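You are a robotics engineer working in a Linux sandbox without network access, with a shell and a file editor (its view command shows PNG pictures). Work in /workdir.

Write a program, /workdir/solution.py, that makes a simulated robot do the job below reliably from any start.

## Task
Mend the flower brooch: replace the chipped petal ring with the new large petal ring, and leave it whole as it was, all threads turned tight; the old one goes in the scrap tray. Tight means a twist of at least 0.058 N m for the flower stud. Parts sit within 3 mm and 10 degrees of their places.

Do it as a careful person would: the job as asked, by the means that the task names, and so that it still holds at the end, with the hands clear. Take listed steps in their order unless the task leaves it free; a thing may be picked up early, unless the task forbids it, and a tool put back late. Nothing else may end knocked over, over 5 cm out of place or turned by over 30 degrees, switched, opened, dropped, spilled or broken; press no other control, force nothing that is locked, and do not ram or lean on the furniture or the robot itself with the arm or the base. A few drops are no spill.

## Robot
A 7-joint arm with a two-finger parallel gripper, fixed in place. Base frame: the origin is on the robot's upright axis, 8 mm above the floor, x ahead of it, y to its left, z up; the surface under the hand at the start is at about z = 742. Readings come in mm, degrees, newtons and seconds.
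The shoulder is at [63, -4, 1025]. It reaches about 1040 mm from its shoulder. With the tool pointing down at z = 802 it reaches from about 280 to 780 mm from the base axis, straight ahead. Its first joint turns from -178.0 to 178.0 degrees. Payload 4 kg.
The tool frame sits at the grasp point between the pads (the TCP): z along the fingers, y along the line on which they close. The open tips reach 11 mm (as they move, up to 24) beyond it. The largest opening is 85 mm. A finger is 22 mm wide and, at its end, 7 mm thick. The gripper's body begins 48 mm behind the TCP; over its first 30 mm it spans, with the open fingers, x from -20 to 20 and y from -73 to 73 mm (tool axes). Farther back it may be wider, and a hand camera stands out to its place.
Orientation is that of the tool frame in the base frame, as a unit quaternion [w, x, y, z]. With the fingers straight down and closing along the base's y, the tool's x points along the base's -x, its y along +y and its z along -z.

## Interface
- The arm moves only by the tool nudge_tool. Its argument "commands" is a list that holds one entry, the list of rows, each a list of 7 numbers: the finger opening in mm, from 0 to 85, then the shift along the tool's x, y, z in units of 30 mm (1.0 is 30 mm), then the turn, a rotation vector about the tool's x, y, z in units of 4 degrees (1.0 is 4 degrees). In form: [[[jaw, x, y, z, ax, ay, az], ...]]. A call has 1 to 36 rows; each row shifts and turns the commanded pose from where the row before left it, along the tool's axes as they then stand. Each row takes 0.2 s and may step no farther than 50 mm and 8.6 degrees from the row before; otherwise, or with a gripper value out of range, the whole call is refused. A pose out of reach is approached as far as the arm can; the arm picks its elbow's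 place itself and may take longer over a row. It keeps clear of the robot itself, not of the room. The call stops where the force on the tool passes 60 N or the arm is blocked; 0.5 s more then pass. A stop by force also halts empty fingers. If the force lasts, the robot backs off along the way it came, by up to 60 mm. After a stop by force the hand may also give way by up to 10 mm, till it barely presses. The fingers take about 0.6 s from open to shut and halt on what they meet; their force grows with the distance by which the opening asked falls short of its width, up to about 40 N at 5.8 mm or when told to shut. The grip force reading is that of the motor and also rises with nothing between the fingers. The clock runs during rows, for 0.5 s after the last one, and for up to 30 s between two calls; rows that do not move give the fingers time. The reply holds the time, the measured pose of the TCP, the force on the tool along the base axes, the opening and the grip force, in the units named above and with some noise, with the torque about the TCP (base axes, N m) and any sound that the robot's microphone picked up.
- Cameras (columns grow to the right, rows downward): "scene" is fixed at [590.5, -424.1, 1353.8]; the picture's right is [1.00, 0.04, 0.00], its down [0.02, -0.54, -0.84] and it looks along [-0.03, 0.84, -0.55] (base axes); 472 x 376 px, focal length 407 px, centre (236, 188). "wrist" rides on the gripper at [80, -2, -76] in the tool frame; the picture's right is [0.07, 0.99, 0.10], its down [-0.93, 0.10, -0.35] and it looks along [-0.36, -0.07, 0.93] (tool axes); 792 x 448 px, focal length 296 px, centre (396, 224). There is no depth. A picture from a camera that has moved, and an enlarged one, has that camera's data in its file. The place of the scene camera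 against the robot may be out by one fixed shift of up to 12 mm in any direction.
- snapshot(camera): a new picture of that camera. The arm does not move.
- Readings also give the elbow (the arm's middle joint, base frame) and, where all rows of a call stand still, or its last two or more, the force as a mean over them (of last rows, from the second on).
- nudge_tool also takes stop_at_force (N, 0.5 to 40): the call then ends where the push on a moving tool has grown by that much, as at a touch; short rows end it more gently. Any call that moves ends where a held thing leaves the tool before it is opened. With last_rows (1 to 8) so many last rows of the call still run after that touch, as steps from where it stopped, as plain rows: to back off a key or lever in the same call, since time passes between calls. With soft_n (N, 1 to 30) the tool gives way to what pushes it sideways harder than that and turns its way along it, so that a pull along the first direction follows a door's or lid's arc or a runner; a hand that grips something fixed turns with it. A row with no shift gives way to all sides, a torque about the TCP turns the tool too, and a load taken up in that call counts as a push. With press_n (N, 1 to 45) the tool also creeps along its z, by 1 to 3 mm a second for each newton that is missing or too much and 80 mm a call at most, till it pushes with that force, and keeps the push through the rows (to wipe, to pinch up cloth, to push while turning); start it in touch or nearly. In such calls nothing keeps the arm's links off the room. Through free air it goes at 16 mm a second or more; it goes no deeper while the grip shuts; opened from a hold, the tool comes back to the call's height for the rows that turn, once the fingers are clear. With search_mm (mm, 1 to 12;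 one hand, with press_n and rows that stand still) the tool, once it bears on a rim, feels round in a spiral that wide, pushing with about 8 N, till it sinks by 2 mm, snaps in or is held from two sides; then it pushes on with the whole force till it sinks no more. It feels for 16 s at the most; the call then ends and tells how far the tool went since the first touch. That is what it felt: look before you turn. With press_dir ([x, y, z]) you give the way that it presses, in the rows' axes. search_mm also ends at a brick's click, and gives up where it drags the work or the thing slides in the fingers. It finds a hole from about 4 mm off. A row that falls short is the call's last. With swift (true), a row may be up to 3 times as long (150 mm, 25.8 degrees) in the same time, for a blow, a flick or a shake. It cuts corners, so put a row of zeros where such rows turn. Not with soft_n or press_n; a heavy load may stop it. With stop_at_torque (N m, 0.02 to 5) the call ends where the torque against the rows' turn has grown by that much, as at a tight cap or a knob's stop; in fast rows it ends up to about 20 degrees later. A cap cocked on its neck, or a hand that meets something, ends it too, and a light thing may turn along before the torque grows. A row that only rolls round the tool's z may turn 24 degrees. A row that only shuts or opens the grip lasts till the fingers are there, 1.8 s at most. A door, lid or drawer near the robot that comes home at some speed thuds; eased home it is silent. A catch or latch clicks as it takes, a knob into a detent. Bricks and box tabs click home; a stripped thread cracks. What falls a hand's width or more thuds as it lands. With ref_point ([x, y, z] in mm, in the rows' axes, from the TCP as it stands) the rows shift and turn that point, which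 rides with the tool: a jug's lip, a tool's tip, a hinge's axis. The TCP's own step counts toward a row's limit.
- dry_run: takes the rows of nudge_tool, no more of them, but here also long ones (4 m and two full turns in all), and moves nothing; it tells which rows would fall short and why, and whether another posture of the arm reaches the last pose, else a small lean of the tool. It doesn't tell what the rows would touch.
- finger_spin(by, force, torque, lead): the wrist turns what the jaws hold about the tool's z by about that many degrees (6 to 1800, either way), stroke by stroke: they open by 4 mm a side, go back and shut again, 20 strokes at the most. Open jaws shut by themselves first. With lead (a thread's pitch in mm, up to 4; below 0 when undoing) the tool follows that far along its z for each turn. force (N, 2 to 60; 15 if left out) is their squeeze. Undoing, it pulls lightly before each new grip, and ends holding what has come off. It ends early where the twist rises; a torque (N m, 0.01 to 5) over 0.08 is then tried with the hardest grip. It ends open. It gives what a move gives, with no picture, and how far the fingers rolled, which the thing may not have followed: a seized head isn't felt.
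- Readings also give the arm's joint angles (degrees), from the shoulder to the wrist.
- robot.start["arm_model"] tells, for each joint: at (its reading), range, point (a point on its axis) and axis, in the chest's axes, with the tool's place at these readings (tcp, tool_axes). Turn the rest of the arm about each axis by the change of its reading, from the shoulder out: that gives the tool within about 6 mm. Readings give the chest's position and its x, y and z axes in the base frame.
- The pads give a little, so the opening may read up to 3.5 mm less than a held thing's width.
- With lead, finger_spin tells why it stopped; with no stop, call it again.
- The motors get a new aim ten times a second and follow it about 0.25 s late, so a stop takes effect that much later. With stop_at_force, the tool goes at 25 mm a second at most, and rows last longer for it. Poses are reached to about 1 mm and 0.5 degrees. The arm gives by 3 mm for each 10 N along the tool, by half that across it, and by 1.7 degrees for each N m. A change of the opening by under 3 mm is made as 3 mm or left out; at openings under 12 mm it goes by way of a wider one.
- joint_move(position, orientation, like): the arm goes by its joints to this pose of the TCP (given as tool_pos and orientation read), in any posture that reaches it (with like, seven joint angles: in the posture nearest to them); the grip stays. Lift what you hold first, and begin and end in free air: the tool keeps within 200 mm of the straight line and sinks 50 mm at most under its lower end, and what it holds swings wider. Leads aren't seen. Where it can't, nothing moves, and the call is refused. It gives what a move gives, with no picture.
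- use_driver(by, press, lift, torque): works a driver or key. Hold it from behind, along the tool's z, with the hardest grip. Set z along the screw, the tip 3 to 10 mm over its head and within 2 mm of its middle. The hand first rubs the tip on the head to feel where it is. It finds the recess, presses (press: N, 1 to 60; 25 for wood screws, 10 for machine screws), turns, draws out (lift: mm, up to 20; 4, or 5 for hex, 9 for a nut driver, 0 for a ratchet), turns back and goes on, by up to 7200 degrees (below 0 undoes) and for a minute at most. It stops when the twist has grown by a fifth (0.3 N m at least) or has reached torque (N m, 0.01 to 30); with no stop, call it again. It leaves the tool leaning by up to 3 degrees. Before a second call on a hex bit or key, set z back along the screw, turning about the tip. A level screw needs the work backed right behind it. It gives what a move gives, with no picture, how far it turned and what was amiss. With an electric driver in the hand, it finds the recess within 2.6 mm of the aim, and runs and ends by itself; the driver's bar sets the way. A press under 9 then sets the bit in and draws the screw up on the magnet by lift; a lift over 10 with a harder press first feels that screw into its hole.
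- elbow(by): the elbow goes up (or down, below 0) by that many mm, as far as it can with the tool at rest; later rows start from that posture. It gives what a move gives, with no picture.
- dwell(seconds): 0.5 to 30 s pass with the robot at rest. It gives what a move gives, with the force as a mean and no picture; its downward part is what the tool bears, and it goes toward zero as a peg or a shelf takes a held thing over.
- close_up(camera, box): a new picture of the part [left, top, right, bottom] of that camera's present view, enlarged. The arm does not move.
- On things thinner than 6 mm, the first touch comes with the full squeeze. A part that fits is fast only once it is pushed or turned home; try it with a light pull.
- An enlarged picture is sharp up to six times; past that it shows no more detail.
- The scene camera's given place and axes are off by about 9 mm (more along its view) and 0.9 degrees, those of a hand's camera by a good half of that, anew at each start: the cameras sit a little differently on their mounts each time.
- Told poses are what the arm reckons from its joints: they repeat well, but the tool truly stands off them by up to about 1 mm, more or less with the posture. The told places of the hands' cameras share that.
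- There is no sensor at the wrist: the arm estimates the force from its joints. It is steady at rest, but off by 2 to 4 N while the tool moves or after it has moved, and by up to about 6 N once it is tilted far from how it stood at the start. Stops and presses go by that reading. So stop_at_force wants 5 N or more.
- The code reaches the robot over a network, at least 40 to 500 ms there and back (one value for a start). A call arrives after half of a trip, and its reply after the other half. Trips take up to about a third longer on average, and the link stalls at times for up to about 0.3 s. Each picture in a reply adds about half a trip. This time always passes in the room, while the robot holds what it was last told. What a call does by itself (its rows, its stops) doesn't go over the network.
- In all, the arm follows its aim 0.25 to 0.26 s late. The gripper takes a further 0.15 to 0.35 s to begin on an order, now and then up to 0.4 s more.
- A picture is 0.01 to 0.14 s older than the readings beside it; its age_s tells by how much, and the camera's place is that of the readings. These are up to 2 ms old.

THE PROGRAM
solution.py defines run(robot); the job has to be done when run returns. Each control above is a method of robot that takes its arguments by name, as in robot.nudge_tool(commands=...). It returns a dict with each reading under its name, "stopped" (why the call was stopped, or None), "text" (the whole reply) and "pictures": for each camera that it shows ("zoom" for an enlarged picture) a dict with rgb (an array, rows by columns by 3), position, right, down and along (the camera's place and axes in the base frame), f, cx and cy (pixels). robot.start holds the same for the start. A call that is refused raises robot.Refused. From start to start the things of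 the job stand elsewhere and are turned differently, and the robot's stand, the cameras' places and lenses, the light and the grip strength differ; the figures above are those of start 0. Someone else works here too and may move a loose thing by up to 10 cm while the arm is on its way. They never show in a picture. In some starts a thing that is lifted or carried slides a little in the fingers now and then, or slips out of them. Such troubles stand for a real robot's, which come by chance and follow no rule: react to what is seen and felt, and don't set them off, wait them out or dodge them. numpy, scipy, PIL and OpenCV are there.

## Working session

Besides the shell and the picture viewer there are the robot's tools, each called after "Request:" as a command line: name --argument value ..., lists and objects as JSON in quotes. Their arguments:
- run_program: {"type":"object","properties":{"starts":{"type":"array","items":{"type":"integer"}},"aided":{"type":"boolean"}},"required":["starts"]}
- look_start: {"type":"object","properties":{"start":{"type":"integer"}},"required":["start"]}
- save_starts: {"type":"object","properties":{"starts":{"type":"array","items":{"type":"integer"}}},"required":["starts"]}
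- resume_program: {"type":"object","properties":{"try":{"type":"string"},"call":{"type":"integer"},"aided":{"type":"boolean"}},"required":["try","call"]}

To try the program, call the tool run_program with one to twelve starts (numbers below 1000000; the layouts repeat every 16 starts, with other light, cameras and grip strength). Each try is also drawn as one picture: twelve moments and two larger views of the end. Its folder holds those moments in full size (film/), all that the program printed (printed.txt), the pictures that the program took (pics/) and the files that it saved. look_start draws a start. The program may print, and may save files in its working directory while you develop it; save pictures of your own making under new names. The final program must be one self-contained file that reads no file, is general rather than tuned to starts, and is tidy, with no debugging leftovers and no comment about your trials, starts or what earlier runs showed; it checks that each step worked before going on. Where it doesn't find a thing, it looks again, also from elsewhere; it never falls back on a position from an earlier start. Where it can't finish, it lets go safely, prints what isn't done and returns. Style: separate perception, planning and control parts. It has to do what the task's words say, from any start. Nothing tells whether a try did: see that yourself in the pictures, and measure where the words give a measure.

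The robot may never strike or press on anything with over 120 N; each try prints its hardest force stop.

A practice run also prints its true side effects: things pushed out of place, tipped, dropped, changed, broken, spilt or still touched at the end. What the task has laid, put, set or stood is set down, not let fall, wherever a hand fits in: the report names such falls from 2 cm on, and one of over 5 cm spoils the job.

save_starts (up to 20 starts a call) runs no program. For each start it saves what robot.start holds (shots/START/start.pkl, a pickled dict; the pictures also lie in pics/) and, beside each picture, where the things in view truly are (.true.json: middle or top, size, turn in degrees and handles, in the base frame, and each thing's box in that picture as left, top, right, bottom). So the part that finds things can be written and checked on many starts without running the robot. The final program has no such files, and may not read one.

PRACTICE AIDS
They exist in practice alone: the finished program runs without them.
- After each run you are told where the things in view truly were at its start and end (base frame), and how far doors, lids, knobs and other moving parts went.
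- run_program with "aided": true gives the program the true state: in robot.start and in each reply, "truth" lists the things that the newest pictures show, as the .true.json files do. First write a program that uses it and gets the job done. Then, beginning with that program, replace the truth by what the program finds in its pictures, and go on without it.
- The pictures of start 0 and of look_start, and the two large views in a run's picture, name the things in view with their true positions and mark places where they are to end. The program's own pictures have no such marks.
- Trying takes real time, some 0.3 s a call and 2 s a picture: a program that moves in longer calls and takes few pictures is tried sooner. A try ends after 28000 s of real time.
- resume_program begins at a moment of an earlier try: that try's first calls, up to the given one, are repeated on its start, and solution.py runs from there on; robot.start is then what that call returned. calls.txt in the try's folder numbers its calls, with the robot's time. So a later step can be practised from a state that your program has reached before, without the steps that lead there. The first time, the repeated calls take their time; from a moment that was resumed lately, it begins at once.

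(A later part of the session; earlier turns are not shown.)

```bash
cd /workdir && cat src/90_job.py; cat dev/build.sh
```

```text
# --------------------------------------------------------------------------- the job

THREAD_PITCH = 0.7
TIGHT_TORQUE = 0.11
MAX_STEPS, MAX_SETBACKS = 90, 12


class Mender:
    """Does the job step by step, looking before and after each."""

    def __init__(self, robot):
        self.arm = Arm(robot)
        self.eyes = Eyes(robot, self.arm)
        self.bench = None
        self.part = self.held = None    # what the hand holds, and its pose in the tool frame
        self.overviews = []

    # ---- looking

    def go(self, hand):
        self.arm.travel(hand, self.bench.desk + TRAVEL_HEIGHT, 15.0 if self.part else 30.0)

    def load(self):
        if not self.part:
            return []
        half = np.abs(self.held.R[:, 2]) * self.part.height / 2 + np.hypot(*self.held.R[:, :2].T) * self.part.radius
        return [(self.held.p - half - 1, self.held.p + half + 1)]

    def vise_candidates(self):
        """Blue discs within reach: in the scene picture, then from a sweep of the hand."""
        ahead = np.array([620, 0, ROUGH_DESK])
        for direction in (None, 30, 0, 60, -30, -60):
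            if direction is not None:
                self.arm.unfold(viewpoint(turn(direction * UP) @ ahead, ROUGH_DESK + 270, 0, 0))
            discs = blue_discs(self.eyes.scene() if direction is None else self.eyes.wide(), ROUGH_DESK)
            yield from sorted((p for p in discs if level_distance(p, SHOULDER) < 740), key=np.linalg.norm)

    def study_brooch(self, place):
        """Looks at the brooch from all sides, which also tells how the wrist camera sits."""
        self.arm.unfold(viewpoint(place, ROUGH_DESK + 260, 0, 20))
        discs = [p for p in blue_discs(self.eyes.wide(), ROUGH_DESK) if level_distance(p, place) < 150]
        if not discs:
            raise Setback("this is not the vise")
        middle, views, blossoms = discs[0] + SMALL_RING.seat * UP, [], []
        for stance in CALIBRATION_VIEWS:
            self.arm.move(calibration_hand(middle, *stance))
            views.append(self.eyes.zoom(middle, 42))
            blossoms.append(find_blossom(views[-1], middle))
            if not blossoms[-1]:
                raise Setback("no brooch is to be seen here")
            numbers, middle = calibrate_roughly(views, blossoms)
            self.eyes.correction = camera_correction(numbers)
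        self.eyes.correction, self.bench = calibrate(views, blossoms)

    def find_brooch(self):
        self.arm.set_jaw(85)
        for place in self.vise_candidates():
            try:
                return self.study_brooch(place)
            except Setback as setback:
                print(f"Looking again: {setback}.")
                self.eyes.correction = upright([0, 0, 0])
                self.arm.rise(ROUGH_DESK + 260)
        raise Setback("the brooch was not found")

    def seek(self, name, find, first=()):
        """What find(view) gives from the first viewpoints or, failing that, from lookouts over the desk."""
        for hand in (*first, *lookouts(self.bench, self.bench.vise.p)):
            self.go(hand)
            found = find(self.eyes.wide(self.load()))
            if found:
                return found
        raise Setback(f"the {name} was not found")

    def look_at_vise(self):
        """Finds the vise from above, and moves what is on its post along with it."""
        bench = self.bench
        for _ in range(3):
            self.go(viewpoint(bench.vise.p, bench.desk + TRAVEL_HEIGHT))
            view = self.eyes.zoom(bench.vise.p + 30 * UP, 66, self.load())
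            close = find_vise(view, bench, 25)
            bench.move_vise(close or self.seek("vise", lambda wide: find_vise(wide, bench, 200)))
            if close:
                return view
        raise Setback("the vise cannot be made out")

    def look_at_tray(self):
        """Finds the tray, till two looks agree."""
        bench = self.bench
        for _ in range(4):
            known = bench.tray
            first = [viewpoint(known.p, bench.desk + TRAVEL_HEIGHT + 20, past=40)] if known else []
            bench.move_tray(self.seek("scrap tray", lambda view: find_box(view, bench, TRAY_SIZE, view.tool.p, 380), first))
            if known and level_distance(known.p, bench.tray.p) < 15:
                return
        raise Setback("the scrap tray cannot be made out")

    def glance(self, part, guess):
        return measure_part([self.eyes.zoom(guess.p, part.radius + 14)], self.bench, part, guess)

    def examine(self, part, guess, view, heights=()):
        """Closes in on what a view seems to show, measuring it anew at each height and from close by."""
        bench, views = self.bench, [view]
        for height in (*heights, None):
            guess = measure_at_rest(views[-2:], bench, part, guess)
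            if not (guess and could_lie(bench, part, guess)):
                return None
            if part is NEW_RING and not height and not bench.at_post(guess):
                bench.holder = find_box(self.eyes.wide(), bench, HOLDER_SIZE, guess.p, 110) or bench.holder
            self.arm.jaw = open_width(bench, part) + 10
            self.go(viewpoint(guess.p, bench.desk + height) if height else close_viewpoint(bench, part, guess))
            views.append(self.eyes.zoom(guess.p, part.radius + (30 if height else 14)))
        place = measure_at_rest(views[-2:], bench, part, guess)
        return place if place and could_lie(bench, part, place) else None

    def look_near(self, part, guess):
        """Looks for a part where it should be."""
        bench = self.bench
        if level_distance(guess.p, bench.vise.p) < 25:
            view, guess = self.look_at_vise(), bench.places[part]
        else:
            self.go(viewpoint(guess.p, bench.desk + TRAVEL_HEIGHT))
            view = self.eyes.zoom(guess.p, part.radius + 45)
        spotted = [pose for _, pose in spot_part(view, bench, part, guess.p, 45)[:2]]
        return next(filter(None, (self.examine(part, pose, view) for pose in (guess, *spotted))), None)

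    def hunt(self, part, near):
        """Searches the whole desk for a part."""
        bench, tried = self.bench, []
        for hand in lookouts(bench, near):
            self.arm.jaw = 85.0
            self.go(hand)
            hits = [(score, pose, tile) for tile in self.eyes.tiles()
                    for score, pose in spot_part(tile, bench, part, tile.on_level(tile.centre, bench.desk), 220)]
            fresh = [hit for hit in best_first(hits) if sum(level_distance(hit[1].p, p) < 15 for p in tried) < 2]
            for _, pose, tile in fresh[:4]:
                tried.append(pose.p)
                place = self.examine(part, pose, tile, (LOOKOUT_HEIGHT, TRAVEL_HEIGHT))
                if place:
                    return place
        raise Setback(f"the {part.name} was not found")

    def locate(self, part):
        """Finds a part and measures how it lies."""
        bench = self.bench
        bench.places[part] = self.look_near(part, bench.places[part]) or self.hunt(part, bench.places[part].p)
        if part is bench.lost:
            bench.lost = None
        return bench.places[part]

    def survey(self):
        """Makes sure of the tray and the new ring before anything is taken apart."""
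        bench, rings = self.bench, []

        def find_both(view):
            self.overviews.append(view)
            bench.tray = bench.tray or find_box(view, bench, TRAY_SIZE, view.tool.p, 380)
            rings.extend(spot_part(view, bench, NEW_RING, view.tool.p, 380))
            return bench.tray and rings and len(self.overviews) > 1

        self.seek("scrap tray or the new petal ring", find_both)
        bench.places[NEW_RING] = best_first(rings)[0][1]

    def inspect(self):
        """Looks the finished work over: the old ring in the tray, then the brooch."""
        bench = self.bench
        self.look_at_tray()
        self.locate(OLD_RING)
        views = [self.look_at_vise()]
        self.go(viewpoint(bench.vise.p, bench.desk + TRAVEL_HEIGHT, past=0))
        views.append(self.eyes.zoom(bench.seat(SMALL_RING).p, 42))
        for ring in (NEW_RING, SMALL_RING):
            place = measure_covered_ring(views, bench, ring)
            if not place:
                raise Setback(f"the {ring.name} cannot be made out in the brooch")
            bench.places[ring] = place

    # ---- handling

    def check_hold(self):
        """Measures how the part sits in the fingers now."""
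        if not self.arm.gripping:
            raise Setback(f"the {self.part.name} is not in the fingers")
        place = self.glance(self.part, self.arm.pose @ self.held)
        if not place:
            raise Setback(f"the {self.part.name} cannot be made out in the fingers")
        self.held = self.arm.pose.inverse() @ place

    def reach_round(self, part, swing=HOME_SWING):
        """Brings the open fingers round a part."""
        hand = plan_grasp(self.bench, part, self.bench.places[part], swing)
        self.arm.jaw = open_width(self.bench, part)
        self.go(hand.backed(24))
        self.arm.settle(hand.backed(16))
        if self.arm.feel(hand, 2.0) > 3:
            raise Setback(f"something is in the way at the {part.name}")

    def take_up(self, part):
        """Shuts the fingers on the part between them and lifts it."""
        self.part, self.held = part, self.arm.pose.inverse() @ self.bench.places.pop(part)
        self.arm.set_jaw(0 if part is STUD else part.width * self.bench.size - 4)
        self.arm.move(self.arm.aim.backed(32), 3.0)
        self.check_hold()

    def release(self):
        """Opens the fingers, draws back and sees how the part lies."""
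        part, place = self.part, self.arm.pose @ self.held
        self.bench.places[part], self.part = place, None
        self.arm.set_jaw(open_width(self.bench, part))
        self.arm.move(self.arm.aim.backed(28), 8.0)
        self.bench.places[part] = self.glance(part, place) or self.locate(part)

    def set_down(self, spot):
        def resting():
            return plan_setting_down(self.bench, self.part, self.held, spot, any_way_up=self.part is OLD_RING)

        self.go(resting().shifted(30 * UP))
        self.check_hold()
        hand = resting()
        self.go(hand.shifted(25 * UP))
        if self.arm.feel(hand.shifted(6 * UP), 4.0) > 3 or abs(self.arm.feel(hand, beyond=6)) > 5:
            self.overviews.clear()
            raise Setback(f"the {self.part.name} finds no rest there")
        self.release()

    def put_aside(self):
        def spot_in(*views):
            self.overviews += views
            return self.overviews and parking_spot(self.bench, self.part, *free_desk(self.overviews, self.bench.vise))

        self.set_down((spot_in() or self.seek("bare desk", spot_in)).p)

    def scrap(self):
        self.look_at_tray()
        self.set_down(self.bench.tray.p + TRAY_FLOOR * UP)

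    def mount(self):
        """Threads the held part on the post. The stud comes to rest on the post's tip."""
        part, bench = self.part, self.bench
        clear = (POST_TOP - part.seat + part.height / 2) * bench.size

        def seated():
            rolls = range(0, 360, 10) if part is STUD else PETALS
            if part is SMALL_RING and abs(swing_of(bench.seat(part) @ self.held.inverse())) < MAX_SWING:
                rolls = [0]
            return plan_placing(bench, part, self.held, bench.seat(part), rolls, 90 if part is STUD else HOME_SWING)

        self.look_at_vise()
        self.go(seated().shifted((clear + 18) * UP))
        if not still_there(self.eyes.zoom(bench.vise.p + 30 * UP, 66, self.load()), bench):
            raise Setback("the vise has moved")
        self.check_hold()
        if not fit_to_mount(part, self.held):
            return
        hand = seated()
        self.go(hand.shifted((clear + 12) * UP))
        self.arm.settle(hand.shifted((clear + 3) * UP))
        short = self.arm.feel(hand.shifted((clear - 2) * UP) if part is STUD else hand, beyond=5)
        if not -3.5 < short < (3 if part is STUD else clear - 6):
            raise Setback(f"the {part.name} did not go on the post")
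        if part is STUD:
            self.start_thread()
        else:
            self.release()

    def spin(self, **options):
        """Turns the stud between the fingers and lifts it if it comes off; gives the reason for the stop."""
        bench, start = self.bench, self.arm.pose
        stopped = self.arm.spin(**options)
        bench.places[STUD] = bench.places[STUD].shifted((self.arm.pose.p[2] - start.p[2]) * UP)
        if self.arm.opening < STUD.width * bench.size + 2:
            self.take_up(STUD)
        else:
            self.arm.move(self.arm.aim.backed(28), 8.0)
        return stopped

    def unscrew(self):
        self.reach_round(STUD, -90)
        if self.bench.thread == "tight":
            self.bench.thread = "loose"
        self.spin(by=-1800, lead=-THREAD_PITCH, force=25)

    def start_thread(self):
        self.bench.places[STUD], self.bench.thread, self.part = self.arm.pose @ self.held, "loose", None
        self.spin(by=200, lead=THREAD_PITCH, force=15, torque=TIGHT_TORQUE)

    def tighten(self):
        """Screws the stud down. A twist that rises before the stud is home means a crossed thread."""
        self.reach_round(STUD, 90)
        if "twist" in self.spin(by=1800, lead=THREAD_PITCH, force=15, torque=TIGHT_TORQUE):
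            proud = self.locate(STUD).p[2] - self.bench.seat(STUD).p[2]
            self.bench.thread = "tight" if proud < 1.8 else "jammed"

    # ---- the order of the work

    def step(self, part, action):
        """Does the next piece of an action."""
        bench = self.bench
        if not self.part:
            self.locate(part)
            if next_action(bench) != (part, action):
                return
            if action == "tighten":
                self.tighten()
            elif part is STUD and bench.on_post(STUD):
                self.unscrew()
            else:
                self.reach_round(part)
                self.take_up(part)
        elif self.part is OLD_RING:
            self.scrap()
        elif self.part is part and action == "mount" and fit_to_mount(part, self.held):
            self.mount()
        else:
            self.put_aside()

    def recover(self):
        """After a setback: notes where a part was lost, and gets the hand clear."""
        self.arm.wait(2.0)
        if self.part and not self.arm.gripping:
            self.bench.places[self.part] = landing_place(self.bench, self.part, self.arm.pose @ self.held)
            self.bench.lost, self.part = self.part, None
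        self.arm.rise(self.bench.desk + TRAVEL_HEIGHT)

    def mend(self):
        self.find_brooch()
        self.survey()
        setbacks, upset = 0, False
        for _ in range(MAX_STEPS):
            try:
                if upset:
                    upset = False
                    self.recover()
                todo = next_action(self.bench)
                if todo:
                    self.step(*todo)
                    continue
                self.inspect()
                if not next_action(self.bench):
                    return
            except Setback as setback:
                setbacks, upset = setbacks + 1, True
                if setbacks > MAX_SETBACKS:
                    raise
                print(f"Trying again: {setback}.")
        raise Setback("the work makes no headway")

    def leave(self):
        """Sets down what the hand still holds, and lifts the hand clear."""
        desk = self.bench.desk if self.bench else ROUGH_DESK
        if self.part and self.arm.gripping:
            try:
                self.put_aside()
            except Setback:
                self.arm.feel(Pose(at_height(self.arm.aim.p, desk), self.arm.aim.R), 3.0)
                self.arm.set_jaw(self.arm.opening + 13)
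        self.arm.rise(desk + LOOKOUT_HEIGHT)


def run(robot):
    mender = Mender(robot)
    try:
        mender.mend()
        print("The brooch is mended and the chipped ring is in the scrap tray.")
    except (Setback, robot.Refused) as reason:
        faults = things_undone(mender.bench) if mender.bench else ["the brooch is as it was"]
        print(f"Stopped, as {reason}. Not done: {'; '.join(faults) or 'the last check'}.")
    try:
        mender.leave()
    except (Setback, robot.Refused) as reason:
        print(f"The hand is not clear: {reason}.")
cd /workdir; if [ "$1" = final ]; then cat src/*.py > solution.py; else cat src/*.py dev/harness.py $1 > solution.py; fi; python3 -m py_compile solution.py && wc -l solution.py; rm -rf __pycache__
```

```bash
cd /workdir && cat src/10_geom.py src/20_solids.py src/50_things.py; cat dev/harness.py
```

```text
# --------------------------------------------------------------------------- geometry

UP = np.array([0.0, 0.0, 1.0])


def unit(v):
    return v / np.maximum(np.linalg.norm(v, axis=-1, keepdims=True), 1e-9)


def wrap(angle, period=360.0):
    return (angle + period / 2) % period - period / 2


def heading(angle):
    return np.array([math.cos(math.radians(angle)), math.sin(math.radians(angle)), 0.0])


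def bearing(v):
    return math.degrees(math.atan2(v[1], v[0]))


def at_height(point, z):
    return np.array([point[0], point[1], z], float)


def level_distance(a, b):
    return np.linalg.norm((np.asarray(a) - np.asarray(b))[..., :2], axis=-1)


def turn(vector):
    """Rotation matrix of a rotation vector in degrees."""
    return cv2.Rodrigues(np.radians(np.asarray(vector, float)))[0]


def turn_vector(matrix):
    return Rotation.from_matrix(matrix).as_rotvec(degrees=True)


@dataclass
class Pose:
    """A frame: its origin and its axes (columns) in the parent frame."""
    p: np.ndarray
    R: np.ndarray

    def __matmul__(self, other):
        return Pose(self.p + self.R @ other.p, self.R @ other.R)

    def inverse(self):
        return Pose(-self.R.T @ self.p, self.R.T)

    def apply(self, points):
        return np.asarray(points) @ self.R.T + self.p

    def shifted(self, by):
        return Pose(self.p + by, self.R)

    def backed(self, distance):
        """Drawn back along its own z axis."""
        return self.shifted(-distance * self.R[:, 2])

    def nudged(self, numbers):
        """Shifted by numbers[:3] and turned about its origin by numbers[3:6]."""
        return Pose(self.p + numbers[:3], turn(numbers[3:6]) @ self.R)

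    def rolled(self, angle):
        return Pose(self.p, self.R @ turn(angle * UP))

    def swung(self, vector, pivot):
        return Pose(pivot + turn(vector) @ (self.p - pivot), turn(vector) @ self.R)

    def gap_to(self, other):
        """The shift and the turn that lead to another pose."""
        return other.p - self.p, turn_vector(other.R @ self.R.T)

    def near(self, other, distance, angle):
        shift, twist = self.gap_to(other)
        return np.linalg.norm(shift) < distance and np.linalg.norm(twist) < angle

    @property
    def tilt(self):
        return math.degrees(math.acos(np.clip(self.R[2, 2], -1, 1)))

    @property
    def yaw(self):
        return bearing(self.R[:, 0])


def upright(point, yaw=0.0):
    return Pose(np.array(point, float), turn([0, 0, yaw]))


# --------------------------------------------------------------------------- perception: shapes
# Every piece gives its contour as seen from an eye (points and tangents) and tells which
# points it hides from that eye.

def circle_points(count):
    angles = (np.arange(count) + 0.5) * 2 * np.pi / count
    return np.cos(angles)[:, None], np.sin(angles)[:, None]


class Lobe:
    """An ellipsoid that points away from the z axis: a petal, a leaf or a dome."""

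    def __init__(self, angle, radius, height, rise, half_axes, count=28):
        self.centre = radius * heading(angle) + height * UP
        self.stretch = turn([0, 0, angle]) @ turn([0, -rise, 0]) @ np.diag(half_axes)
        self.shrink = np.linalg.inv(self.stretch)
        self.count = count

    def contour(self, eye):
        e = self.shrink @ (eye - self.centre)
        u = unit(np.cross(e, [1.0, 0.01, 0.0]))
        v = np.cross(unit(e), u)
        cos, sin = circle_points(self.count)
        points = e / (e @ e) + math.sqrt(1 - 1 / (e @ e)) * (cos * u + sin * v)
        return points @ self.stretch.T + self.centre, (cos * v - sin * u) @ self.stretch.T

    def hides(self, points, eye):
        start = (points - self.centre) @ self.shrink.T
        ray = unit((eye - points) @ self.shrink.T)
        nearest = start + np.maximum(-np.sum(start * ray, 1), 0)[:, None] * ray
        return np.sum(nearest ** 2, 1) < 0.98


class Rim:
    """A level circle round the z axis."""

    def __init__(self, radius, height, count=32):
        cos, sin = circle_points(count)
        self.points = np.hstack([radius * cos, radius * sin, np.full_like(cos, height)])
        self.tangents = np.hstack([-sin, cos, 0 * cos])

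    def contour(self, eye):
        return self.points, self.tangents

    def hides(self, points, eye):
        return np.zeros(len(points), bool)


class Frame(Rim):
    """The straight sides of a level rectangle."""

    def __init__(self, length, width, height, count=20):
        steps = np.linspace(-0.8, 0.8, count)[:, None]
        sides = [(heading(a), heading(a + 90)) for a in (0, 90, 180, 270)]
        square = np.vstack([out + steps * along for out, along in sides])
        self.points = square * [length / 2, width / 2, 0] + height * UP
        self.tangents = np.vstack([np.tile(along, (count, 1)) for _, along in sides])


class Barrel:
    """A cylinder round the z axis; its contour is its two sides."""

    def __init__(self, radius, low, high, count=0):
        self.radius, self.low, self.high, self.count = radius, low, high, count

    def contour(self, eye):
        spread = math.degrees(math.acos(min(1.0, self.radius / max(math.hypot(*eye[:2]), 1e-6))))
        heights = np.linspace(self.low, self.high, self.count + 2)[1:-1, None] * UP
        points = np.vstack([self.radius * heading(bearing(eye) + s) + heights for s in (-spread, spread)])
        return points, np.tile(UP, (len(points), 1))

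    def hides(self, points, eye):
        ray = eye - points + 1e-9
        span = np.sort((np.array([self.low + 0.05, self.high - 0.05]) - points[:, 2:]) / ray[:, 2:], axis=1)
        along = -np.sum(points[:, :2] * ray[:, :2], 1) / np.sum(ray[:, :2] ** 2, 1)
        along = np.clip(along, np.maximum(span[:, 0], 0), span[:, 1])
        gap = np.linalg.norm(points[:, :2] + along[:, None] * ray[:, :2], axis=1)
        return (span[:, 1] > 0) & (gap < self.radius - 0.05)


class Lathe:
    """A convex, turned solid, given as (radius, height) from its foot up."""

    def __init__(self, *profile, count=72):
        self.radii, self.heights = np.transpose(profile)
        self.surface, self.count = np.vstack([Rim(radius, height, 60).points for radius, height in profile]), count

    def contour(self, eye):
        u = unit(np.cross(eye, [1.0, 0.01, 0.0]))
        rays = (self.surface - eye) @ np.column_stack([u, np.cross(unit(eye), u), unit(eye)])
        corners = cv2.convexHull((rays[:, :2] / rays[:, 2:]).astype(np.float32), returnPoints=False).ravel()
        loop = self.surface[np.append(corners, corners[0])]
        sides = np.diff(loop, axis=0)
        way = np.r_[0, np.cumsum(np.linalg.norm(np.cross(sides, eye), axis=1))]
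        part, side = np.modf(np.interp((np.arange(self.count) + 0.5) / self.count, way / way[-1], np.arange(len(way))))
        side = side.astype(int)
        return loop[side] + part[:, None] * sides[side], sides[side]

    def hides(self, points, eye):
        probes = points + np.reshape([0.3, 0.8, 1.6, 3, 5, 8, 12], (-1, 1, 1)) * unit(eye - points)
        radii = np.interp(probes[..., 2], self.heights, self.radii, left=0, right=0)
        return np.any(np.hypot(probes[..., 0], probes[..., 1]) < radii - 0.03, axis=0)


def outline(shape, eye, cover=()):
    """The contour of a shape (a list of pieces) that neither it nor `cover` hides."""
    points, tangents = (np.vstack(a) for a in zip(*(piece.contour(eye) for piece in shape)))
    hidden = np.any([piece.hides(points, eye) for piece in (*shape, *cover)], axis=0)
    return points[~hidden], unit(tangents[~hidden])


# --------------------------------------------------------------------------- perception: the things

def chroma(lab):
    return np.hypot(lab[..., 1], lab[..., 2])


def hue(lab):
    return np.degrees(np.arctan2(lab[..., 2], lab[..., 1]))


def tinted(middle, spread, strength):
    """A test for colours of about this hue."""
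    return lambda lab: (np.abs(wrap(hue(lab) - middle)) < spread) & (chroma(lab) > strength)


def is_pale(lab):
    return (chroma(lab) < 30) & (lab[..., 0] > 25)


is_red, is_gold, is_green, is_blue = tinted(22, 36, 20), tinted(86, 50, 15), tinted(145, 30, 20), tinted(255, 45, 7)


def wreath(radius, height, count):
    return np.array([radius * heading(a) + height * UP for a in np.arange(count) * 360 / count])


@dataclass(eq=False)
class Part:
    """A part of the brooch at its usual size, with its origin in its middle."""
    name: str
    shape: list
    radius: float
    height: float
    width: float        # between the pads
    seat: float         # how high over the desk its middle sits in the brooch
    colour: Callable
    skin: np.ndarray    # points that show this colour
    grain: float = 0.6  # how finely it is searched for
    upset: float = 180  # its tilt when it has fallen over
    balance: float = 92  # the tilt from which it still drops on its foot
    doubt: tuple = (0.47, 0.67)   # likenesses under these are not the part; over them, surely so


PETAL = 45.0
PETALS = np.arange(0, 360, PETAL)
LARGE_SHAPE = [*(Lobe(a, 15.93, 0.9, 18.8, [11.45, 8.19, 1.2]) for a in PETALS),
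               Rim(5.95, 3.75, 24), Rim(2.35, 2.8, 12), Barrel(6.75, -5.3, 2.8)]
SMALL_SHAPE = [*(Lobe(a, 11.8, 1.2, 18.1, [6.8, 5.6, 1.6]) for a in PETALS),
               Rim(6.69, 2.85, 24), Rim(2.41, 3.0, 12), Barrel(7.2, -3.8, 2.4)]
STUD_SHAPE = [Lathe((5.66, -8.3), (7.22, -6.2), (7.22, 3.45), (6.56, 5.76), (3.4, 7.85), (0, 8.2)),
              Rim(2.96, -8.3, 20), Rim(5.66, -8.3, 32), Rim(7.22, 3.25, 20), Rim(6.56, 5.76, 40)]
STUD_BEADS = [Rim(7.25, height, 60) for height in (2.7, 3.3, 3.9)]

OLD_RING = Part("chipped petal ring", LARGE_SHAPE, 27.0, 10.6, 50.5, 69.1, is_red, wreath(14, 0.5, 24))
NEW_RING = Part("new petal ring", LARGE_SHAPE, 27.0, 10.6, 50.5, 69.1, is_red, wreath(14, 0.5, 24))
SMALL_RING = Part("small petal ring", SMALL_SHAPE, 18.3, 7.6, 34.2, 76.6, is_pale, wreath(12.5, 2, 24))
STUD = Part("flower stud", STUD_SHAPE, 7.2, 16.3, 14.1, 88.55, is_gold, wreath(3.5, 5.5, 24), 0.3, 88, 30, (0.5, 0.68))
PARTS = (OLD_RING, NEW_RING, SMALL_RING, STUD)

POST_TOP = 87.1
LEAVES, CLAMP = (-25, -155), 90
VISE_SHAPE = [Rim(50.05, 11.8, 96), *(Lobe(a, 23.1, 59.3, 0, [15.2, 7.6, 1.0], 40) for a in LEAVES),
              Rim(12.5, 62.75), Barrel(12.5, 60, 62.75), Barrel(20, 12, 52)]
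VISE_TOPS = np.vstack([*(wreath(r, z, 48) for r, z in ((50, 7), (40, 7), (30, 7), (20, 32), (20, 52))),
                       *(r * heading(arm + a) + z * UP for arm, z in ((LEAVES[0], 61), (LEAVES[1], 61), (CLAMP, 50))
                         for r, a in ((25, -18), (25, 18), (33, -10), (33, 10), (38, 0), (44, 0)))])
BLOSSOM_COVER = (Barrel(26, 69, 74),)
STUD_COVER = (Barrel(8, -3, 20),)
SMALL_RING_COVER = (Barrel(19, 3, 12), Barrel(8, -5, 28))
TRAY_SIZE, TRAY_FLOOR = (115, 95.5, 21), 4.0
HOLDER_SIZE, HOLDER_PIN = (86, 86, 11), 20.0
ROUGH_DESK = 742.0


@dataclass
class Bench:
    """What is known of the things on the desk."""
    size: float
    vise: Pose
    tray: Pose = None
    holder: Pose = None
    places: dict = field(default_factory=dict)
    lost: Part = None       # a part that has left the fingers and not been seen since
    thread: str = "tight"   # how the stud sits: tight, loose or jammed

    @property
    def desk(self):
        return self.vise.p[2]

    def model(self, part):
        return Model(part.shape, self.size)

    def seat(self, part):
        return self.vise.shifted(part.seat * self.size * UP)

    def foot(self, part, place):
        """The height of the lowest point of a part."""
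        hull = np.vstack([wreath(part.radius, part.height / 2, 24), wreath(7, -part.height / 2, 24)])
        return place.apply(hull * self.size)[:, 2].min()

    def at_post(self, place):
        return level_distance(place.p, self.vise.p) < 4 and place.p[2] > self.desk + 55

    def on_post(self, part):
        return part in self.places and self.at_post(self.places[part])

    def in_tray(self, part):
        place = self.places.get(part)
        inside = np.array(TRAY_SIZE) * [0.5, 0.5, 1] - [part.radius, part.radius, 5]
        return bool(place and self.tray and np.all(np.abs(self.tray.inverse().apply(place.p)) < inside))

    def move_vise(self, vise):
        for part in list(filter(self.on_post, PARTS)):
            self.places[part] = vise @ self.vise.inverse() @ self.places[part]
        self.vise = vise

    def move_tray(self, tray):
        for part in list(filter(self.in_tray, PARTS)):
            self.places[part] = self.places[part].shifted(tray.p - self.tray.p)
        self.tray = tray




# ======== development harness (not part of the final program)
import pickle as _pk, time as _time, traceback as _tb
np.set_printoptions(precision=1, suppress=True, linewidth=220)
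_S = dict(truth={}, call=0, t=0, views=[], m=None, last=None, real={})
_NAMES = {"new petal ring": "large petal ring"}

def _log(*a):
    with open('log.txt', 'a') as o: _print(f"[{_S['call']} {_S['t']:.0f}s]", *a, file=o)

_print = print
def print(*a, **k):
    _print(*a, **k)
    if 'file' not in k: _log('>>', *a)

class _Robot:
    def __init__(self, robot):
        self._r, self.Refused, self.start = robot, robot.Refused, robot.start
        for x in robot.start.get('truth') or []: _S['truth'][x['name']] = x
    def __getattr__(self, name):
        f = getattr(self._r, name)
        def call(**kw):
            t0 = _time.time(); r = f(**kw); _S['real'][name] = round(_S['real'].get(name, 0) + _time.time() - t0, 1); _S['call'] += 1; _S['t'] = r.get('time', _S['t'])
            for x in r.get('truth') or []: _S['truth'][x['name']] = x
            if 'tool_pos' in r: _S['last'] = r
            extra = [l for l in r['text'].split('\n') if 'sound' in l.lower() or 'short' in l.lower()]
            with open('trace.txt', 'a') as o:
                print(_S['call'], name, {k: (v if k != 'commands' else (len(v[0]), v[0][0][0])) for k, v in kw.items()}, [r.get(k) for k in ('time', 'tool_pos', 'ft_force', 'torque', 'grip_width', 'gripper_force', 'joint angles', 'stopped')], extra, file=o)
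            if name == 'finger_spin':
                _log('spin', kw, r.get('fingers rolled'), r.get('strokes'), r['stopped'], r['grip_width'], extra)
            elif extra or (r.get('stopped') and 'stop_at_force' not in kw):
                _log('   !', name, r.get('stopped'), extra)
            return r
        return call

def _true(name, pose, period=45):
    t = _S['truth'].get(_NAMES.get(name, name))
    if not t or 'centre' not in t: return ''
    if pose is None: return f"TRUE {t['centre']} yaw {t['yaw']} tilt {t['tilt']}"
    return f"ERR {pose.p - t['centre']} yaw {wrap(pose.yaw - t['yaw'], period):.1f} (true yaw {t['yaw']} tilt {t['tilt']})"

def _fmt(p): return 'None' if p is None else f"{p.p} yaw {p.yaw:.1f} tilt {p.tilt:.1f}"

def _wrap(name, after):
    f = globals()[name]
    def g(*a, **k):
        t0 = _time.time(); r = f(*a, **k)
        try: after(r, *a, **k)
        except Exception: _tb.print_exc()
        return r
    globals()[name] = g

def _plain(p): return None if p is None else (p.p, p.R)
def _case(kind, views, bench, **k):
    d = dict(kind=kind, views=[v.n for v in views], size=bench.size, vise=_plain(bench.vise), tray=_plain(bench.tray), holder=_plain(bench.holder), places={p.name: _plain(q) for p, q in bench.places.items()}, truth=dict(_S['truth']), **k)
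    with open('cases.pkl', 'ab') as o: _pk.dump(d, o)

def _a_measure(r, views, bench, part, guess, *a, **k):
    _case('measure', views, bench, part=part.name, guess=_plain(guess), result=_plain(r))
    m = _S['m']; held = ''
    if r and m.part is part:
        h = m.arm.pose.inverse() @ r; held = f"HELD {h.p} tilt {180 - h.tilt:.1f} w {m.arm.opening}"
    _log('  meas', part.name.split()[0], [v.n for v in views], _fmt(r), r and [round(float(likeness(v, bench, part, r)), 2) for v in views], held, _true(part.name, r))
def _a_spot(r, view, bench, part, near, radius, *a, **k):
    _case('spot', [view], bench, part=part.name, near=near, radius=radius)
    if radius > 300 or (radius > 60 and r) or (radius < 60 and len(r) != 1 and not bench.on_post(part)): _log('  spot', part.name.split()[0], view.n, radius, [f'{s:.2f} {p.p} {p.tilt:.0f}' for s, p in r], _true(part.name, None))
def _a_vise(r, view, bench, radius):
    _case('vise', [view], bench, radius=radius, result=_plain(r))
    if not r or not r.near(bench.vise, 0.6, 0.5): _log('  vise', view.n, r and np.r_[r.p - bench.vise.p, r.yaw - bench.vise.yaw], _true('brooch vise', r, 360))
def _a_box(r, view, bench, sides, near, radius):
    _case('box', [view], bench, sides=sides, near=near, radius=radius, result=_plain(r))
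    name = 'scrap tray' if sides == TRAY_SIZE else 'petal holder'
    if r or sides == TRAY_SIZE: _log('  box', name, view.n, _fmt(r), _true(name, r, 90))
_wrap('measure_part', _a_measure); _wrap('spot_part', _a_spot); _wrap('find_vise', _a_vise); _wrap('find_box', _a_box)
_wrap('calibrate', lambda r, *a: _log('cal', r[0].p, 'size %.3f' % r[1].size, _fmt(r[1].vise), _true('brooch vise', r[1].vise.shifted(43.5 * r[1].size * UP), 360)))
_wrap('free_desk', lambda r, views, vise: _case('free', views, _S['m'].bench))

def _method(name, show=False):
    f = getattr(Mender, name, None)
    if f is None: return
    def g(self, *a, **k):
        _S['m'] = self
        if not show: _log(name.upper(), *[getattr(x, 'name', x) for x in a if not isinstance(x, Pose)])
        r = f(self, *a, **k)
        if show: _log(' ', name, '->', np.round(r, 1), 'F', _S['last']['ft_force'])
        return r
    setattr(Mender, name, g)
for _n in ('find_brooch', 'take_up', 'set_down', 'mount', 'unscrew', 'tighten', 'recover', 'inspect', 'hunt', 'leave'): _method(_n)


_feel0 = Arm.feel
def _feel(self, goal, step=1.0, beyond=0.0):
    n = _S['call']; r = _feel0(self, goal, step, beyond)
    if beyond or r > 1 or _S['call'] - n > 1: _log('  feel', beyond, '->', round(r, 1), 'calls', _S['call'] - n, 'F', _S['last']['ft_force'])
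    return r
Arm.feel = _feel
_wrap('still_there', lambda r, view, bench: _log('  still', view.n, round(agreement(view, Model(VISE_SHAPE[:1], bench.size, (*VISE_SHAPE[1:], *BLOSSOM_COVER)), bench.vise), 2)))
def _a_rest(r, views, bench, part, g):
    if part is STUD and bench.at_post(g):
        _case('rest', views, bench, part=part.name, guess=_plain(g), result=_plain(r))
        _log('  onpost', [v.n for v in views], r and r.p - bench.seat(STUD).p, r and np.array([likeness(v, bench, part, r) for v in views]).round(2).tolist(), _true('flower stud', r))
_wrap('measure_at_rest', _a_rest)
_wrap('measure_covered_ring', lambda r, views, bench, ring: _log('  covered', ring.name, [v.n for v in views], r and np.r_[r.p - bench.seat(ring).p, wrap(r.yaw - bench.vise.yaw, 45), r.tilt], r and [round(agreement(v, Model(ring.shape, bench.size, STUD_COVER if ring is SMALL_RING else SMALL_RING_COVER), r), 2) for v in views], _true(ring.name, r)))

_view0 = Eyes._view
def _view(self, picture, load):
    v = _view0(self, picture, load); v.n = _S['call']
    d = dict(picture); d['rgb'] = cv2.imencode('.png', v.rgb)[1]
    _pk.dump(dict(pic=d, corr=_plain(self.correction), tool=_plain(v.tool), blinds=v.blinds, truth=dict(_S['truth'])), open('v%04d.pkl' % v.n, 'wb'))
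    return v
Eyes._view = _view
View.n = -1

_run = run
def run(robot):
    t0 = _time.time(); c0 = _time.process_time()
    try: _run(_Robot(robot))
    finally: _log('END real %.0f cpu %.0f' % (_time.time() - t0, _time.process_time() - c0), _S['real'])


def _which(robot):
    return int(np.argmin(np.linalg.norm(np.array([[380.6, 318.7], [337.5, 312.3], [459.8, 8.9], [541.8, 41.2], [415.9, 280.9], [444.4, 51.2], [462.7, -63.0], [335.0, 314.3], [281.7, 323.8], [252.4, 383.8], [532.7, -108.6], [411.8, -100.5], [343.9, 308.8], [430.6, -63.0], [474.3, 264.1], [406.1, 318.7]]) - robot.start['tool_pos'][:2], axis=1)))

def _tr(m, tag, *names):
    _log('TRUTH', tag, [(k.split()[0], _S['truth'][k]['centre'], _S['truth'][k]['tilt']) for k in names])

def _drop(m, goal, frac):
    """opens the jaw in mid-carry"""
    a = m.arm; poses = waypoints(a.aim, goal, 15.0, a.last_joint)[:30]; k = int(frac * len(poses)); poses = poses[:k + 4]; rows = []
    for i, (before, pose) in enumerate(zip([a.aim, *poses], poses)):
        step = before.inverse() @ pose
        rows.append([float(v) for v in (a.jaw if i < k else a.opening + 8, *step.p / 30, *turn_vector(step.R) / 4)])
    a._read(a.robot.nudge_tool(commands=[rows])); a.aim = a.pose; a.set_jaw(a.jaw); _log('DROPPED', m.part.name, a.pose.p)

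def _upright_again(m, part, tries=4):
    for k in range(tries):
        try:
            p = m.locate(part)
            if p.tilt < 10 and level_distance(p.p, m.bench.vise.p) > 80: _log('UPRIGHT after', k); return True
            m.reach_round(part); m.take_up(part); m.put_aside()
        except Setback as s:
            _log('SETBACK', s); m.recover()
            if 'not found' in str(s): return False
            if m.part:
                try: m.leave()
                except Setback: return False
                if m.part: m.bench.places[part] = m.arm.pose @ m.held; m.part = None
    return False
```

```bash
cd /workdir && sh dev/build.sh && cat dev/x5.py dev/x4.py dev/lg.sh
```

```text
1710 solution.py

def _restore(robot):
    m=Mender(_Robot(robot)); _S['m']=m
    m.eyes.correction=camera_correction(np.array([-1.176, 1.001, 11.575, -0.199, -0.171, -0.264]))
    m.bench=Bench(1.0044942035743654,camera_correction(np.array([444.997, 297.502, 742.302, 0.0, 0.0, -11.935])),camera_correction(np.array([349.143, 427.559, 742.302, -0.001, -0.001, 163.36])),camera_correction(np.array([655.03, 259.663, 742.305, 0.003, -0.002, 42.562])))
    m.bench.places={PARTS[0]: camera_correction(np.array([444.997, 297.502, 811.712, 0.0, 0.0, -11.935])), PARTS[2]: camera_correction(np.array([444.997, 297.502, 819.246, 0.0, 0.0, -11.935])), PARTS[3]: camera_correction(np.array([444.997, 297.502, 831.25, 0.0, 0.0, -11.935])), PARTS[1]: camera_correction(np.array([481.87, 425.287, 747.602, 0.0, 0.0, 42.603]))}
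    return m


def run(robot):
    m = _restore(robot); a = m.arm; b = m.bench; part = NEW_RING
    b.places[part] = Pose(np.array([515.5, 522.3, 747.5]), turn([180, 0, 0]))
    p = m.locate(part)
    for kind, pitch, sink, edge, sq in (('pair', 0, 2, 0, 2), ('pair', 0, 5, 0, 2), ('pinch', -20, 0, 15.8, 3), ('pinch', -45, 0, 16.5, 3), ('pinch', -60, 0, 16.0, 3), ('pinch', -60, 1.5, 16.0, 1.5), ('pinch', -60, 0, 18, 3), ('pinch', 10, 0, 15.8, 3)):
        try:
            w = {'pair': 50.5, 'pinch': 29.4}[kind] * b.size
            yaw = bearing(p.R[:, 0]) + 22.5
            facing = min(yaw + PETALS, key=lambda f: abs(wrap(f - azimuth(p.p))))
            h = pitched_hand(p.p, facing, pitch); h = h.backed(tip_reach(w))
            if kind == 'pinch':
                h = h.shifted(-np.sign(pitch) * 11 * h.R[:, 0] + (1 if pitch == -20 else -1) * edge * b.size * heading(facing))
            h = h.shifted((b.desk - tip_level(h, w)) * UP)
            a.jaw = w + 6; m.go(h.shifted(30 * UP)); a.settle(h.shifted(12 * UP)); s = a.feel(h, 1.0, 5)
            a.move(h.shifted((s + (tip_reach(w) - tip_reach(w + 6)) * -h.R[2, 2] - sink) * UP))
            z = tip_level(a.pose, w) - b.desk; e = a.pose.p - h.p
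            a.set_jaw(w - sq); a.wait(0.5); o1 = a.opening; F = _S['last']['ft_force']; h = a.aim
            m.eyes.zoom(p.p, 40)
            a.move(h.shifted(25 * UP), 3); m.eyes.zoom(p.p + 25 * UP, 40)
            _tr(m, f'{kind} {pitch} {edge} touch {s:.1f} tip {z:.1f} err {e} open {o1} {a.opening} F {F}', 'large petal ring')
            if _S['truth']['large petal ring']['centre'][2] > 752: a.feel(h.shifted((sink + 0.5) * UP), 3)
            a.set_jaw(w + 10); a.move(h.shifted(30 * UP), 6)
        except Setback as e:
            _log('SETBACK', kind, pitch, e); a.rise(b.desk + 60)
        a.set_jaw(75); p = m.glance(part, p) or m.locate(part)

def run(robot):
    n = _which(robot); rng = np.random.default_rng(n)
    m = Mender(_Robot(robot)); m.find_brooch(); m.survey(); a = m.arm; b = m.bench
    if n % 2 == 0:
        part = NEW_RING
    else:
        part = STUD
        while not m.part: m.step(STUD, 'put aside')
    for k in range(3):
        if not m.part:
            m.locate(part); m.reach_round(part); m.take_up(part)
        spot = parking_spot(b, part, *free_desk(m.overviews, b.vise)).p
        if k == 1 and part is NEW_RING:
            h = pitched_hand(spot + 60 * UP, azimuth(spot), -60); m.go(h); a.set_jaw(70); a.set_jaw(40)
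        else:
            m.go(viewpoint(b.vise.p, b.desk + 140, past=0))
            _drop(m, viewpoint(spot, b.desk + 140, past=0), rng.uniform(0.3, 0.7))
        m.recover()
        if not _upright_again(m, part): break
    a.rise(b.desk + 250)
# compact log: lg.sh run [from-pattern]
sed -n "/${2:-.}/,\$p" /workdir/runs/$1/log.txt | sed -E 's/ [0-9]+s\]/]/; s/  +/ /g; s/ yaw -?[0-9.]+ tilt/ t/; s/\(true yaw [-0-9.]+ tilt/(t/; s/petal //; s/\[ /[/g; s/ \]/]/g' | cut -c1-${3:-170}
```

Request:
run_program --starts '[12,13,14,15,16,17]' --aided true

```text
start 12: the program ran to its end; ended at 677 s after 241 calls; force stops 0; side effects: none; picture: runs/016_start12/film.png
truly, at the start (base frame, mm): brooch vise middle [497.0, 170.0, 794.0], turned -92.0 degrees; large petal ring middle [603.0, 77.0, 767.0], turned 32.0 degrees; small petal ring middle [497.0, 170.0, 827.0], turned -92.0 degrees; flower stud middle [497.0, 170.0, 840.0], turned 85.0 degrees; chipped petal ring middle [497.0, 170.0, 820.0], turned -92.0 degrees; brooch scrap top [346.0, 380.0, 755.0], turned -29.0 degrees; scrap tray middle [346.0, 380.0, 762.0], turned -29.0 degrees
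truly, at the end (base frame, mm): brooch vise middle [497.0, 170.0, 794.0], turned -92.0 degrees; large petal ring middle [497.0, 170.0, 820.0], turned 43.0 degrees; small petal ring middle [497.0, 170.0, 827.0], turned -92.0 degrees; flower stud middle [497.0, 170.0, 839.0], turned -64.0 degrees; chipped petal ring middle [345.0, 380.0, 760.0], turned -67.0 degrees; brooch scrap top [346.0, 380.0, 755.0], turned -29.0 degrees; petal holder middle [651.0, 73.0, 759.0], turned -51.0 degrees; scrap tray middle [346.0, 380.0, 762.0], turned -29.0 degrees; leaflet middle [885.0, 339.0, 945.0], turned -50.0 degrees
truly, parts that move: label printer power button slides from 0 (shut) to 2 (open) mm: -0 at the start, -0 to -0 on the way, -0 at the end; code scanner power button slides from 0 (shut) to 2 (open) mm: -0 at the start, -0 to -0 on the way, -0 at the end; label printer lid turns from 0 (shut) to 100 (open) degrees: -0 at the start, -0 to -0 on the way, -0 at the end
The brooch is mended and the chipped ring is in the scrap tray.

start 13: the program ran to its end; ended at 800 s after 269 calls; force stops 0; side effects: none; picture: runs/016_start13/film.png
truly, at the start (base frame, mm): brooch vise middle [612.0, 333.0, 798.0], turned -18.0 degrees; large petal ring middle [676.0, 132.0, 769.0], turned -8.0 degrees; small petal ring middle [612.0, 333.0, 831.0], turned -18.0 degrees; flower stud middle [612.0, 333.0, 844.0], turned -18.0 degrees; chipped petal ring middle [612.0, 333.0, 824.0], turned -18.0 degrees; brooch scrap top [437.0, 470.0, 757.0], turned -26.0 degrees
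truly, at the end (base frame, mm): brooch vise middle [613.0, 334.0, 798.0], turned -18.0 degrees; large petal ring middle [612.0, 334.0, 824.0], turned 72.0 degrees; small petal ring middle [612.0, 334.0, 831.0], turned -18.0 degrees; flower stud middle [613.0, 334.0, 844.0], turned -105.0 degrees; chipped petal ring middle [439.0, 469.0, 763.0], turned 97.0 degrees; brooch scrap top [437.0, 470.0, 757.0], turned -26.0 degrees; petal holder middle [703.0, 181.0, 762.0], turned -74.0 degrees; scrap tray middle [437.0, 470.0, 764.0], turned -26.0 degrees; label printer print button middle [843.0, 563.0, 841.0], slid to -0.0 (shut 0.0, open 2.0); leaflet middle [960.0, 406.0, 948.0], turned -52.0 degrees; label printer power button middle [801.0, 616.0, 841.0], slid to -0.0 (shut 0.0, open 2.0); label printer middle [837.0, 600.0, 796.0], turned -52.0 degrees; label printer lid middle [881.0, 634.0, 851.0], turned to -0.0 degrees (shut 0.0, open 100.0)
truly, parts that move: label printer power button slides from 0 (shut) to 2 (open) mm: -0 at the start, -0 to -0 on the way, -0 at the end; label printer lid turns from 0 (shut) to 100 (open) degrees: -0 at the start, -0 to -0 on the way, -0 at the end; code scanner power button slides from 0 (shut) to 2 (open) mm: -0 at the start, -0 to -0 on the way, -0 at the end; label printer print button slides from 0 (shut) to 2 (open) mm: -0 at the start, -0 to -0 on the way, -0 at the end; seal embosser handle turns from 0 (shut) to 18 (open) degrees: -0 at the start, -0 to -0 on the way, -0 at the end
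The brooch is mended and the chipped ring is in the scrap tray.

start 14: the program ran to its end; ended at 853 s after 277 calls; force stops 0; side effects: none; picture: runs/016_start14/film.png
truly, at the start (base frame, mm): brooch vise middle [558.0, 407.0, 791.0], turned -89.0 degrees; large petal ring middle [593.0, 219.0, 763.0], turned -155.0 degrees; small petal ring middle [558.0, 407.0, 824.0], turned -89.0 degrees; flower stud middle [558.0, 407.0, 837.0], turned 159.0 degrees; chipped petal ring middle [558.0, 407.0, 817.0], turned -89.0 degrees; brooch scrap top [346.0, 539.0, 751.0], turned -24.0 degrees; petal holder middle [593.0, 184.0, 755.0], turned -12.0 degrees; scrap tray middle [346.0, 539.0, 758.0], turned -24.0 degrees
truly, at the end (base frame, mm): brooch vise middle [558.0, 407.0, 791.0], turned -88.0 degrees; large petal ring middle [558.0, 407.0, 816.0], turned -178.0 degrees; small petal ring middle [558.0, 407.0, 824.0], turned -178.0 degrees; flower stud middle [558.0, 407.0, 836.0], turned -137.0 degrees; chipped petal ring middle [345.0, 539.0, 756.0], turned -102.0 degrees; brooch scrap top [346.0, 539.0, 751.0], turned -24.0 degrees; petal holder middle [593.0, 184.0, 755.0], turned -12.0 degrees; label printer print button middle [752.0, 647.0, 835.0], slid to -0.0 (shut 0.0, open 2.0); scrap tray middle [346.0, 539.0, 758.0], turned -24.0 degrees; label printer power button middle [706.0, 697.0, 835.0], slid to -0.0 (shut 0.0, open 2.0); leaflet middle [892.0, 511.0, 942.0], turned -51.0 degrees; label printer middle [743.0, 684.0, 790.0], turned -48.0 degrees; label printer lid middle [784.0, 721.0, 845.0], turned to -0.0 degrees (shut 0.0, open 100.0); label roll middle [783.0, 720.0, 792.0], turned -138.0 degrees
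truly, parts that move: label printer print button slides from 0 (shut) to 2 (open) mm: -0 at the start, -0 to -0 on the way, -0 at the end; label printer power button slides from 0 (shut) to 2 (open) mm: -0 at the start, -0 to -0 on the way, -0 at the end; label printer lid turns from 0 (shut) to 100 (open) degrees: -0 at the start, -0 to -0 on the way, -0 at the end; seal embosser handle turns from 0 (shut) to 18 (open) degrees: -0 at the start, -0 to -0 on the way, -0 at the end
Trying again: the small petal ring did not go on the post.
The brooch is mended and the chipped ring is in the scrap tray.

start 15: the program ran to its end; ended at 1390 s after 310 calls; force stops 0; side effects: none; picture: runs/016_start15/film.png
truly, at the start (base frame, mm): brooch vise middle [492.0, 514.0, 796.0], turned -35.0 degrees; large petal ring middle [580.0, 375.0, 767.0], turned -68.0 degrees; small petal ring middle [492.0, 514.0, 829.0], turned -35.0 degrees; flower stud middle [492.0, 514.0, 842.0], turned -35.0 degrees; chipped petal ring middle [492.0, 514.0, 822.0], turned -35.0 degrees; brooch scrap top [334.0, 609.0, 755.0], turned -27.0 degrees; petal holder middle [585.0, 355.0, 759.0], turned -34.0 degrees; scrap tray middle [334.0, 609.0, 762.0], turned -27.0 degrees
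truly, at the end (base frame, mm): brooch vise middle [492.0, 514.0, 796.0], turned -35.0 degrees; large petal ring middle [581.0, 375.0, 767.0], turned -68.0 degrees; small petal ring middle [492.0, 514.0, 830.0], turned -35.0 degrees; flower stud middle [640.0, 360.0, 770.0], turned 179.0 degrees; chipped petal ring middle [492.0, 514.0, 822.0], turned -35.0 degrees; brooch scrap top [334.0, 609.0, 755.0], turned -27.0 degrees; petal holder middle [586.0, 355.0, 759.0], turned -34.0 degrees; leaflet middle [828.0, 682.0, 945.0], turned -38.0 degrees; bracelet sleeve middle [995.0, 279.0, 757.0], turned -38.0 degrees
truly, parts that move: label printer print button slides from 0 (shut) to 2 (open) mm: -0 at the start, -0 to -0 on the way, -0 at the end; label printer power button slides from 0 (shut) to 2 (open) mm: -0 at the start, -0 to -0 on the way, -0 at the end; label printer lid turns from 0 (shut) to 100 (open) degrees: -0 at the start, -0 to -0 on the way, -0 at the end
Trying again: the bare desk was not found.
Trying again: the bare desk was not found.
Trying again: the bare desk was not found.
Trying again: the bare desk was not found.
Trying again: the bare desk was not found.
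Trying again: the bare desk was not found.
Trying again: the bare desk was not found.
Trying again: the bare desk was not found.
Trying again: the bare desk was not found.
Trying again: the bare desk was not found.
Trying again: the bare desk was not found.
Trying again: the bare desk was not found.
Stopped, as the bare desk was not found. Not done: the chipped ring is not in the scrap tray; the new ring is not in its seat; the stud is not screwed tight.

start 16: the program ran to its end; ended at 776 s after 267 calls; force stops 0; side effects: none; picture: runs/016_start16/film.png
truly, at the start (base frame, mm): brooch vise middle [583.0, 285.0, 785.0], turned -34.0 degrees; large petal ring middle [731.0, 163.0, 758.0], turned -21.0 degrees; small petal ring middle [583.0, 285.0, 818.0], turned -34.0 degrees; flower stud middle [583.0, 285.0, 830.0], turned -179.0 degrees; chipped petal ring middle [583.0, 285.0, 810.0], turned -34.0 degrees; brooch scrap top [389.0, 402.0, 746.0], turned -59.0 degrees; scrap tray middle [389.0, 402.0, 753.0], turned -59.0 degrees
truly, at the end (base frame, mm): brooch vise middle [585.0, 286.0, 785.0], turned -34.0 degrees; large petal ring middle [585.0, 286.0, 810.0], turned -35.0 degrees; small petal ring middle [585.0, 285.0, 817.0], turned -32.0 degrees; flower stud middle [585.0, 286.0, 829.0], turned -18.0 degrees; chipped petal ring middle [389.0, 401.0, 751.0], turned 68.0 degrees; brooch scrap top [389.0, 402.0, 746.0], turned -59.0 degrees; petal holder middle [716.0, 181.0, 750.0], turned -22.0 degrees; scrap tray middle [389.0, 402.0, 753.0], turned -59.0 degrees; leaflet middle [928.0, 444.0, 937.0], turned -46.0 degrees; label printer print button middle [798.0, 593.0, 830.0], slid to -0.0 (shut 0.0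, open 2.0); label printer power button middle [749.0, 641.0, 830.0], slid to -0.0 (shut 0.0, open 2.0)
truly, parts that move: label printer print button slides from 0 (shut) to 2 (open) mm: -0 at the start, -0 to -0 on the way, -0 at the end; label printer power button slides from 0 (shut) to 2 (open) mm: -0 at the start, -0 to -0 on the way, -0 at the end; label printer lid turns from 0 (shut) to 100 (open) degrees: -0 at the start, -0 to -0 on the way, -0 at the end; code scanner power button slides from 0 (shut) to 2 (open) mm: -0 at the start, -0 to -0 on the way, -0 at the end; seal embosser handle turns from 0 (shut) to 18 (open) degrees: -0 at the start, -0 to -0 on the way, -0 at the end
The brooch is mended and the chipped ring is in the scrap tray.

start 17: the program ran to its end; ended at 784 s after 254 calls; force stops 0; side effects: none; picture: runs/016_start17/film.png
truly, at the start (base frame, mm): brooch vise middle [501.0, 263.0, 802.0], turned -77.0 degrees; large petal ring middle [698.0, 138.0, 775.0], turned 53.0 degrees; small petal ring middle [501.0, 263.0, 836.0], turned -77.0 degrees; flower stud middle [501.0, 263.0, 848.0], turned -77.0 degrees; chipped petal ring middle [501.0, 263.0, 828.0], turned -77.0 degrees; brooch scrap top [383.0, 412.0, 762.0], turned -70.0 degrees; scrap tray middle [383.0, 412.0, 769.0], turned -70.0 degrees
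truly, at the end (base frame, mm): brooch vise middle [501.0, 263.0, 802.0], turned -77.0 degrees; large petal ring middle [501.0, 262.0, 828.0], turned 13.0 degrees; small petal ring middle [501.0, 262.0, 836.0], turned -77.0 degrees; flower stud middle [501.0, 263.0, 848.0], turned -118.0 degrees; chipped petal ring middle [384.0, 414.0, 767.0], turned 42.0 degrees; brooch scrap top [383.0, 412.0, 762.0], turned -70.0 degrees; scrap tray middle [383.0, 412.0, 769.0], turned -70.0 degrees; petal holder middle [684.0, 149.0, 767.0], turned -25.0 degrees; label printer print button middle [752.0, 599.0, 846.0], slid to -0.0 (shut 0.0, open 2.0)
truly, parts that move: label printer print button slides from 0 (shut) to 2 (open) mm: -0 at the start, -0 to -0 on the way, -0 at the end; label printer power button slides from 0 (shut) to 2 (open) mm: -0 at the start, -0 to -0 on the way, -0 at the end; label printer lid turns from 0 (shut) to 100 (open) degrees: -0 at the start, -0 to -0 on the way, -0 at the end; code scanner power button slides from 0 (shut) to 2 (open) mm: -0 at the start, -0 to -0 on the way, -0 at the end; seal embosser handle turns from 0 (shut) to 18 (open) degrees: -0 at the start, -0 to -0 on the way, -0 at the end
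The brooch is mended and the chipped ring is in the scrap tray.
```

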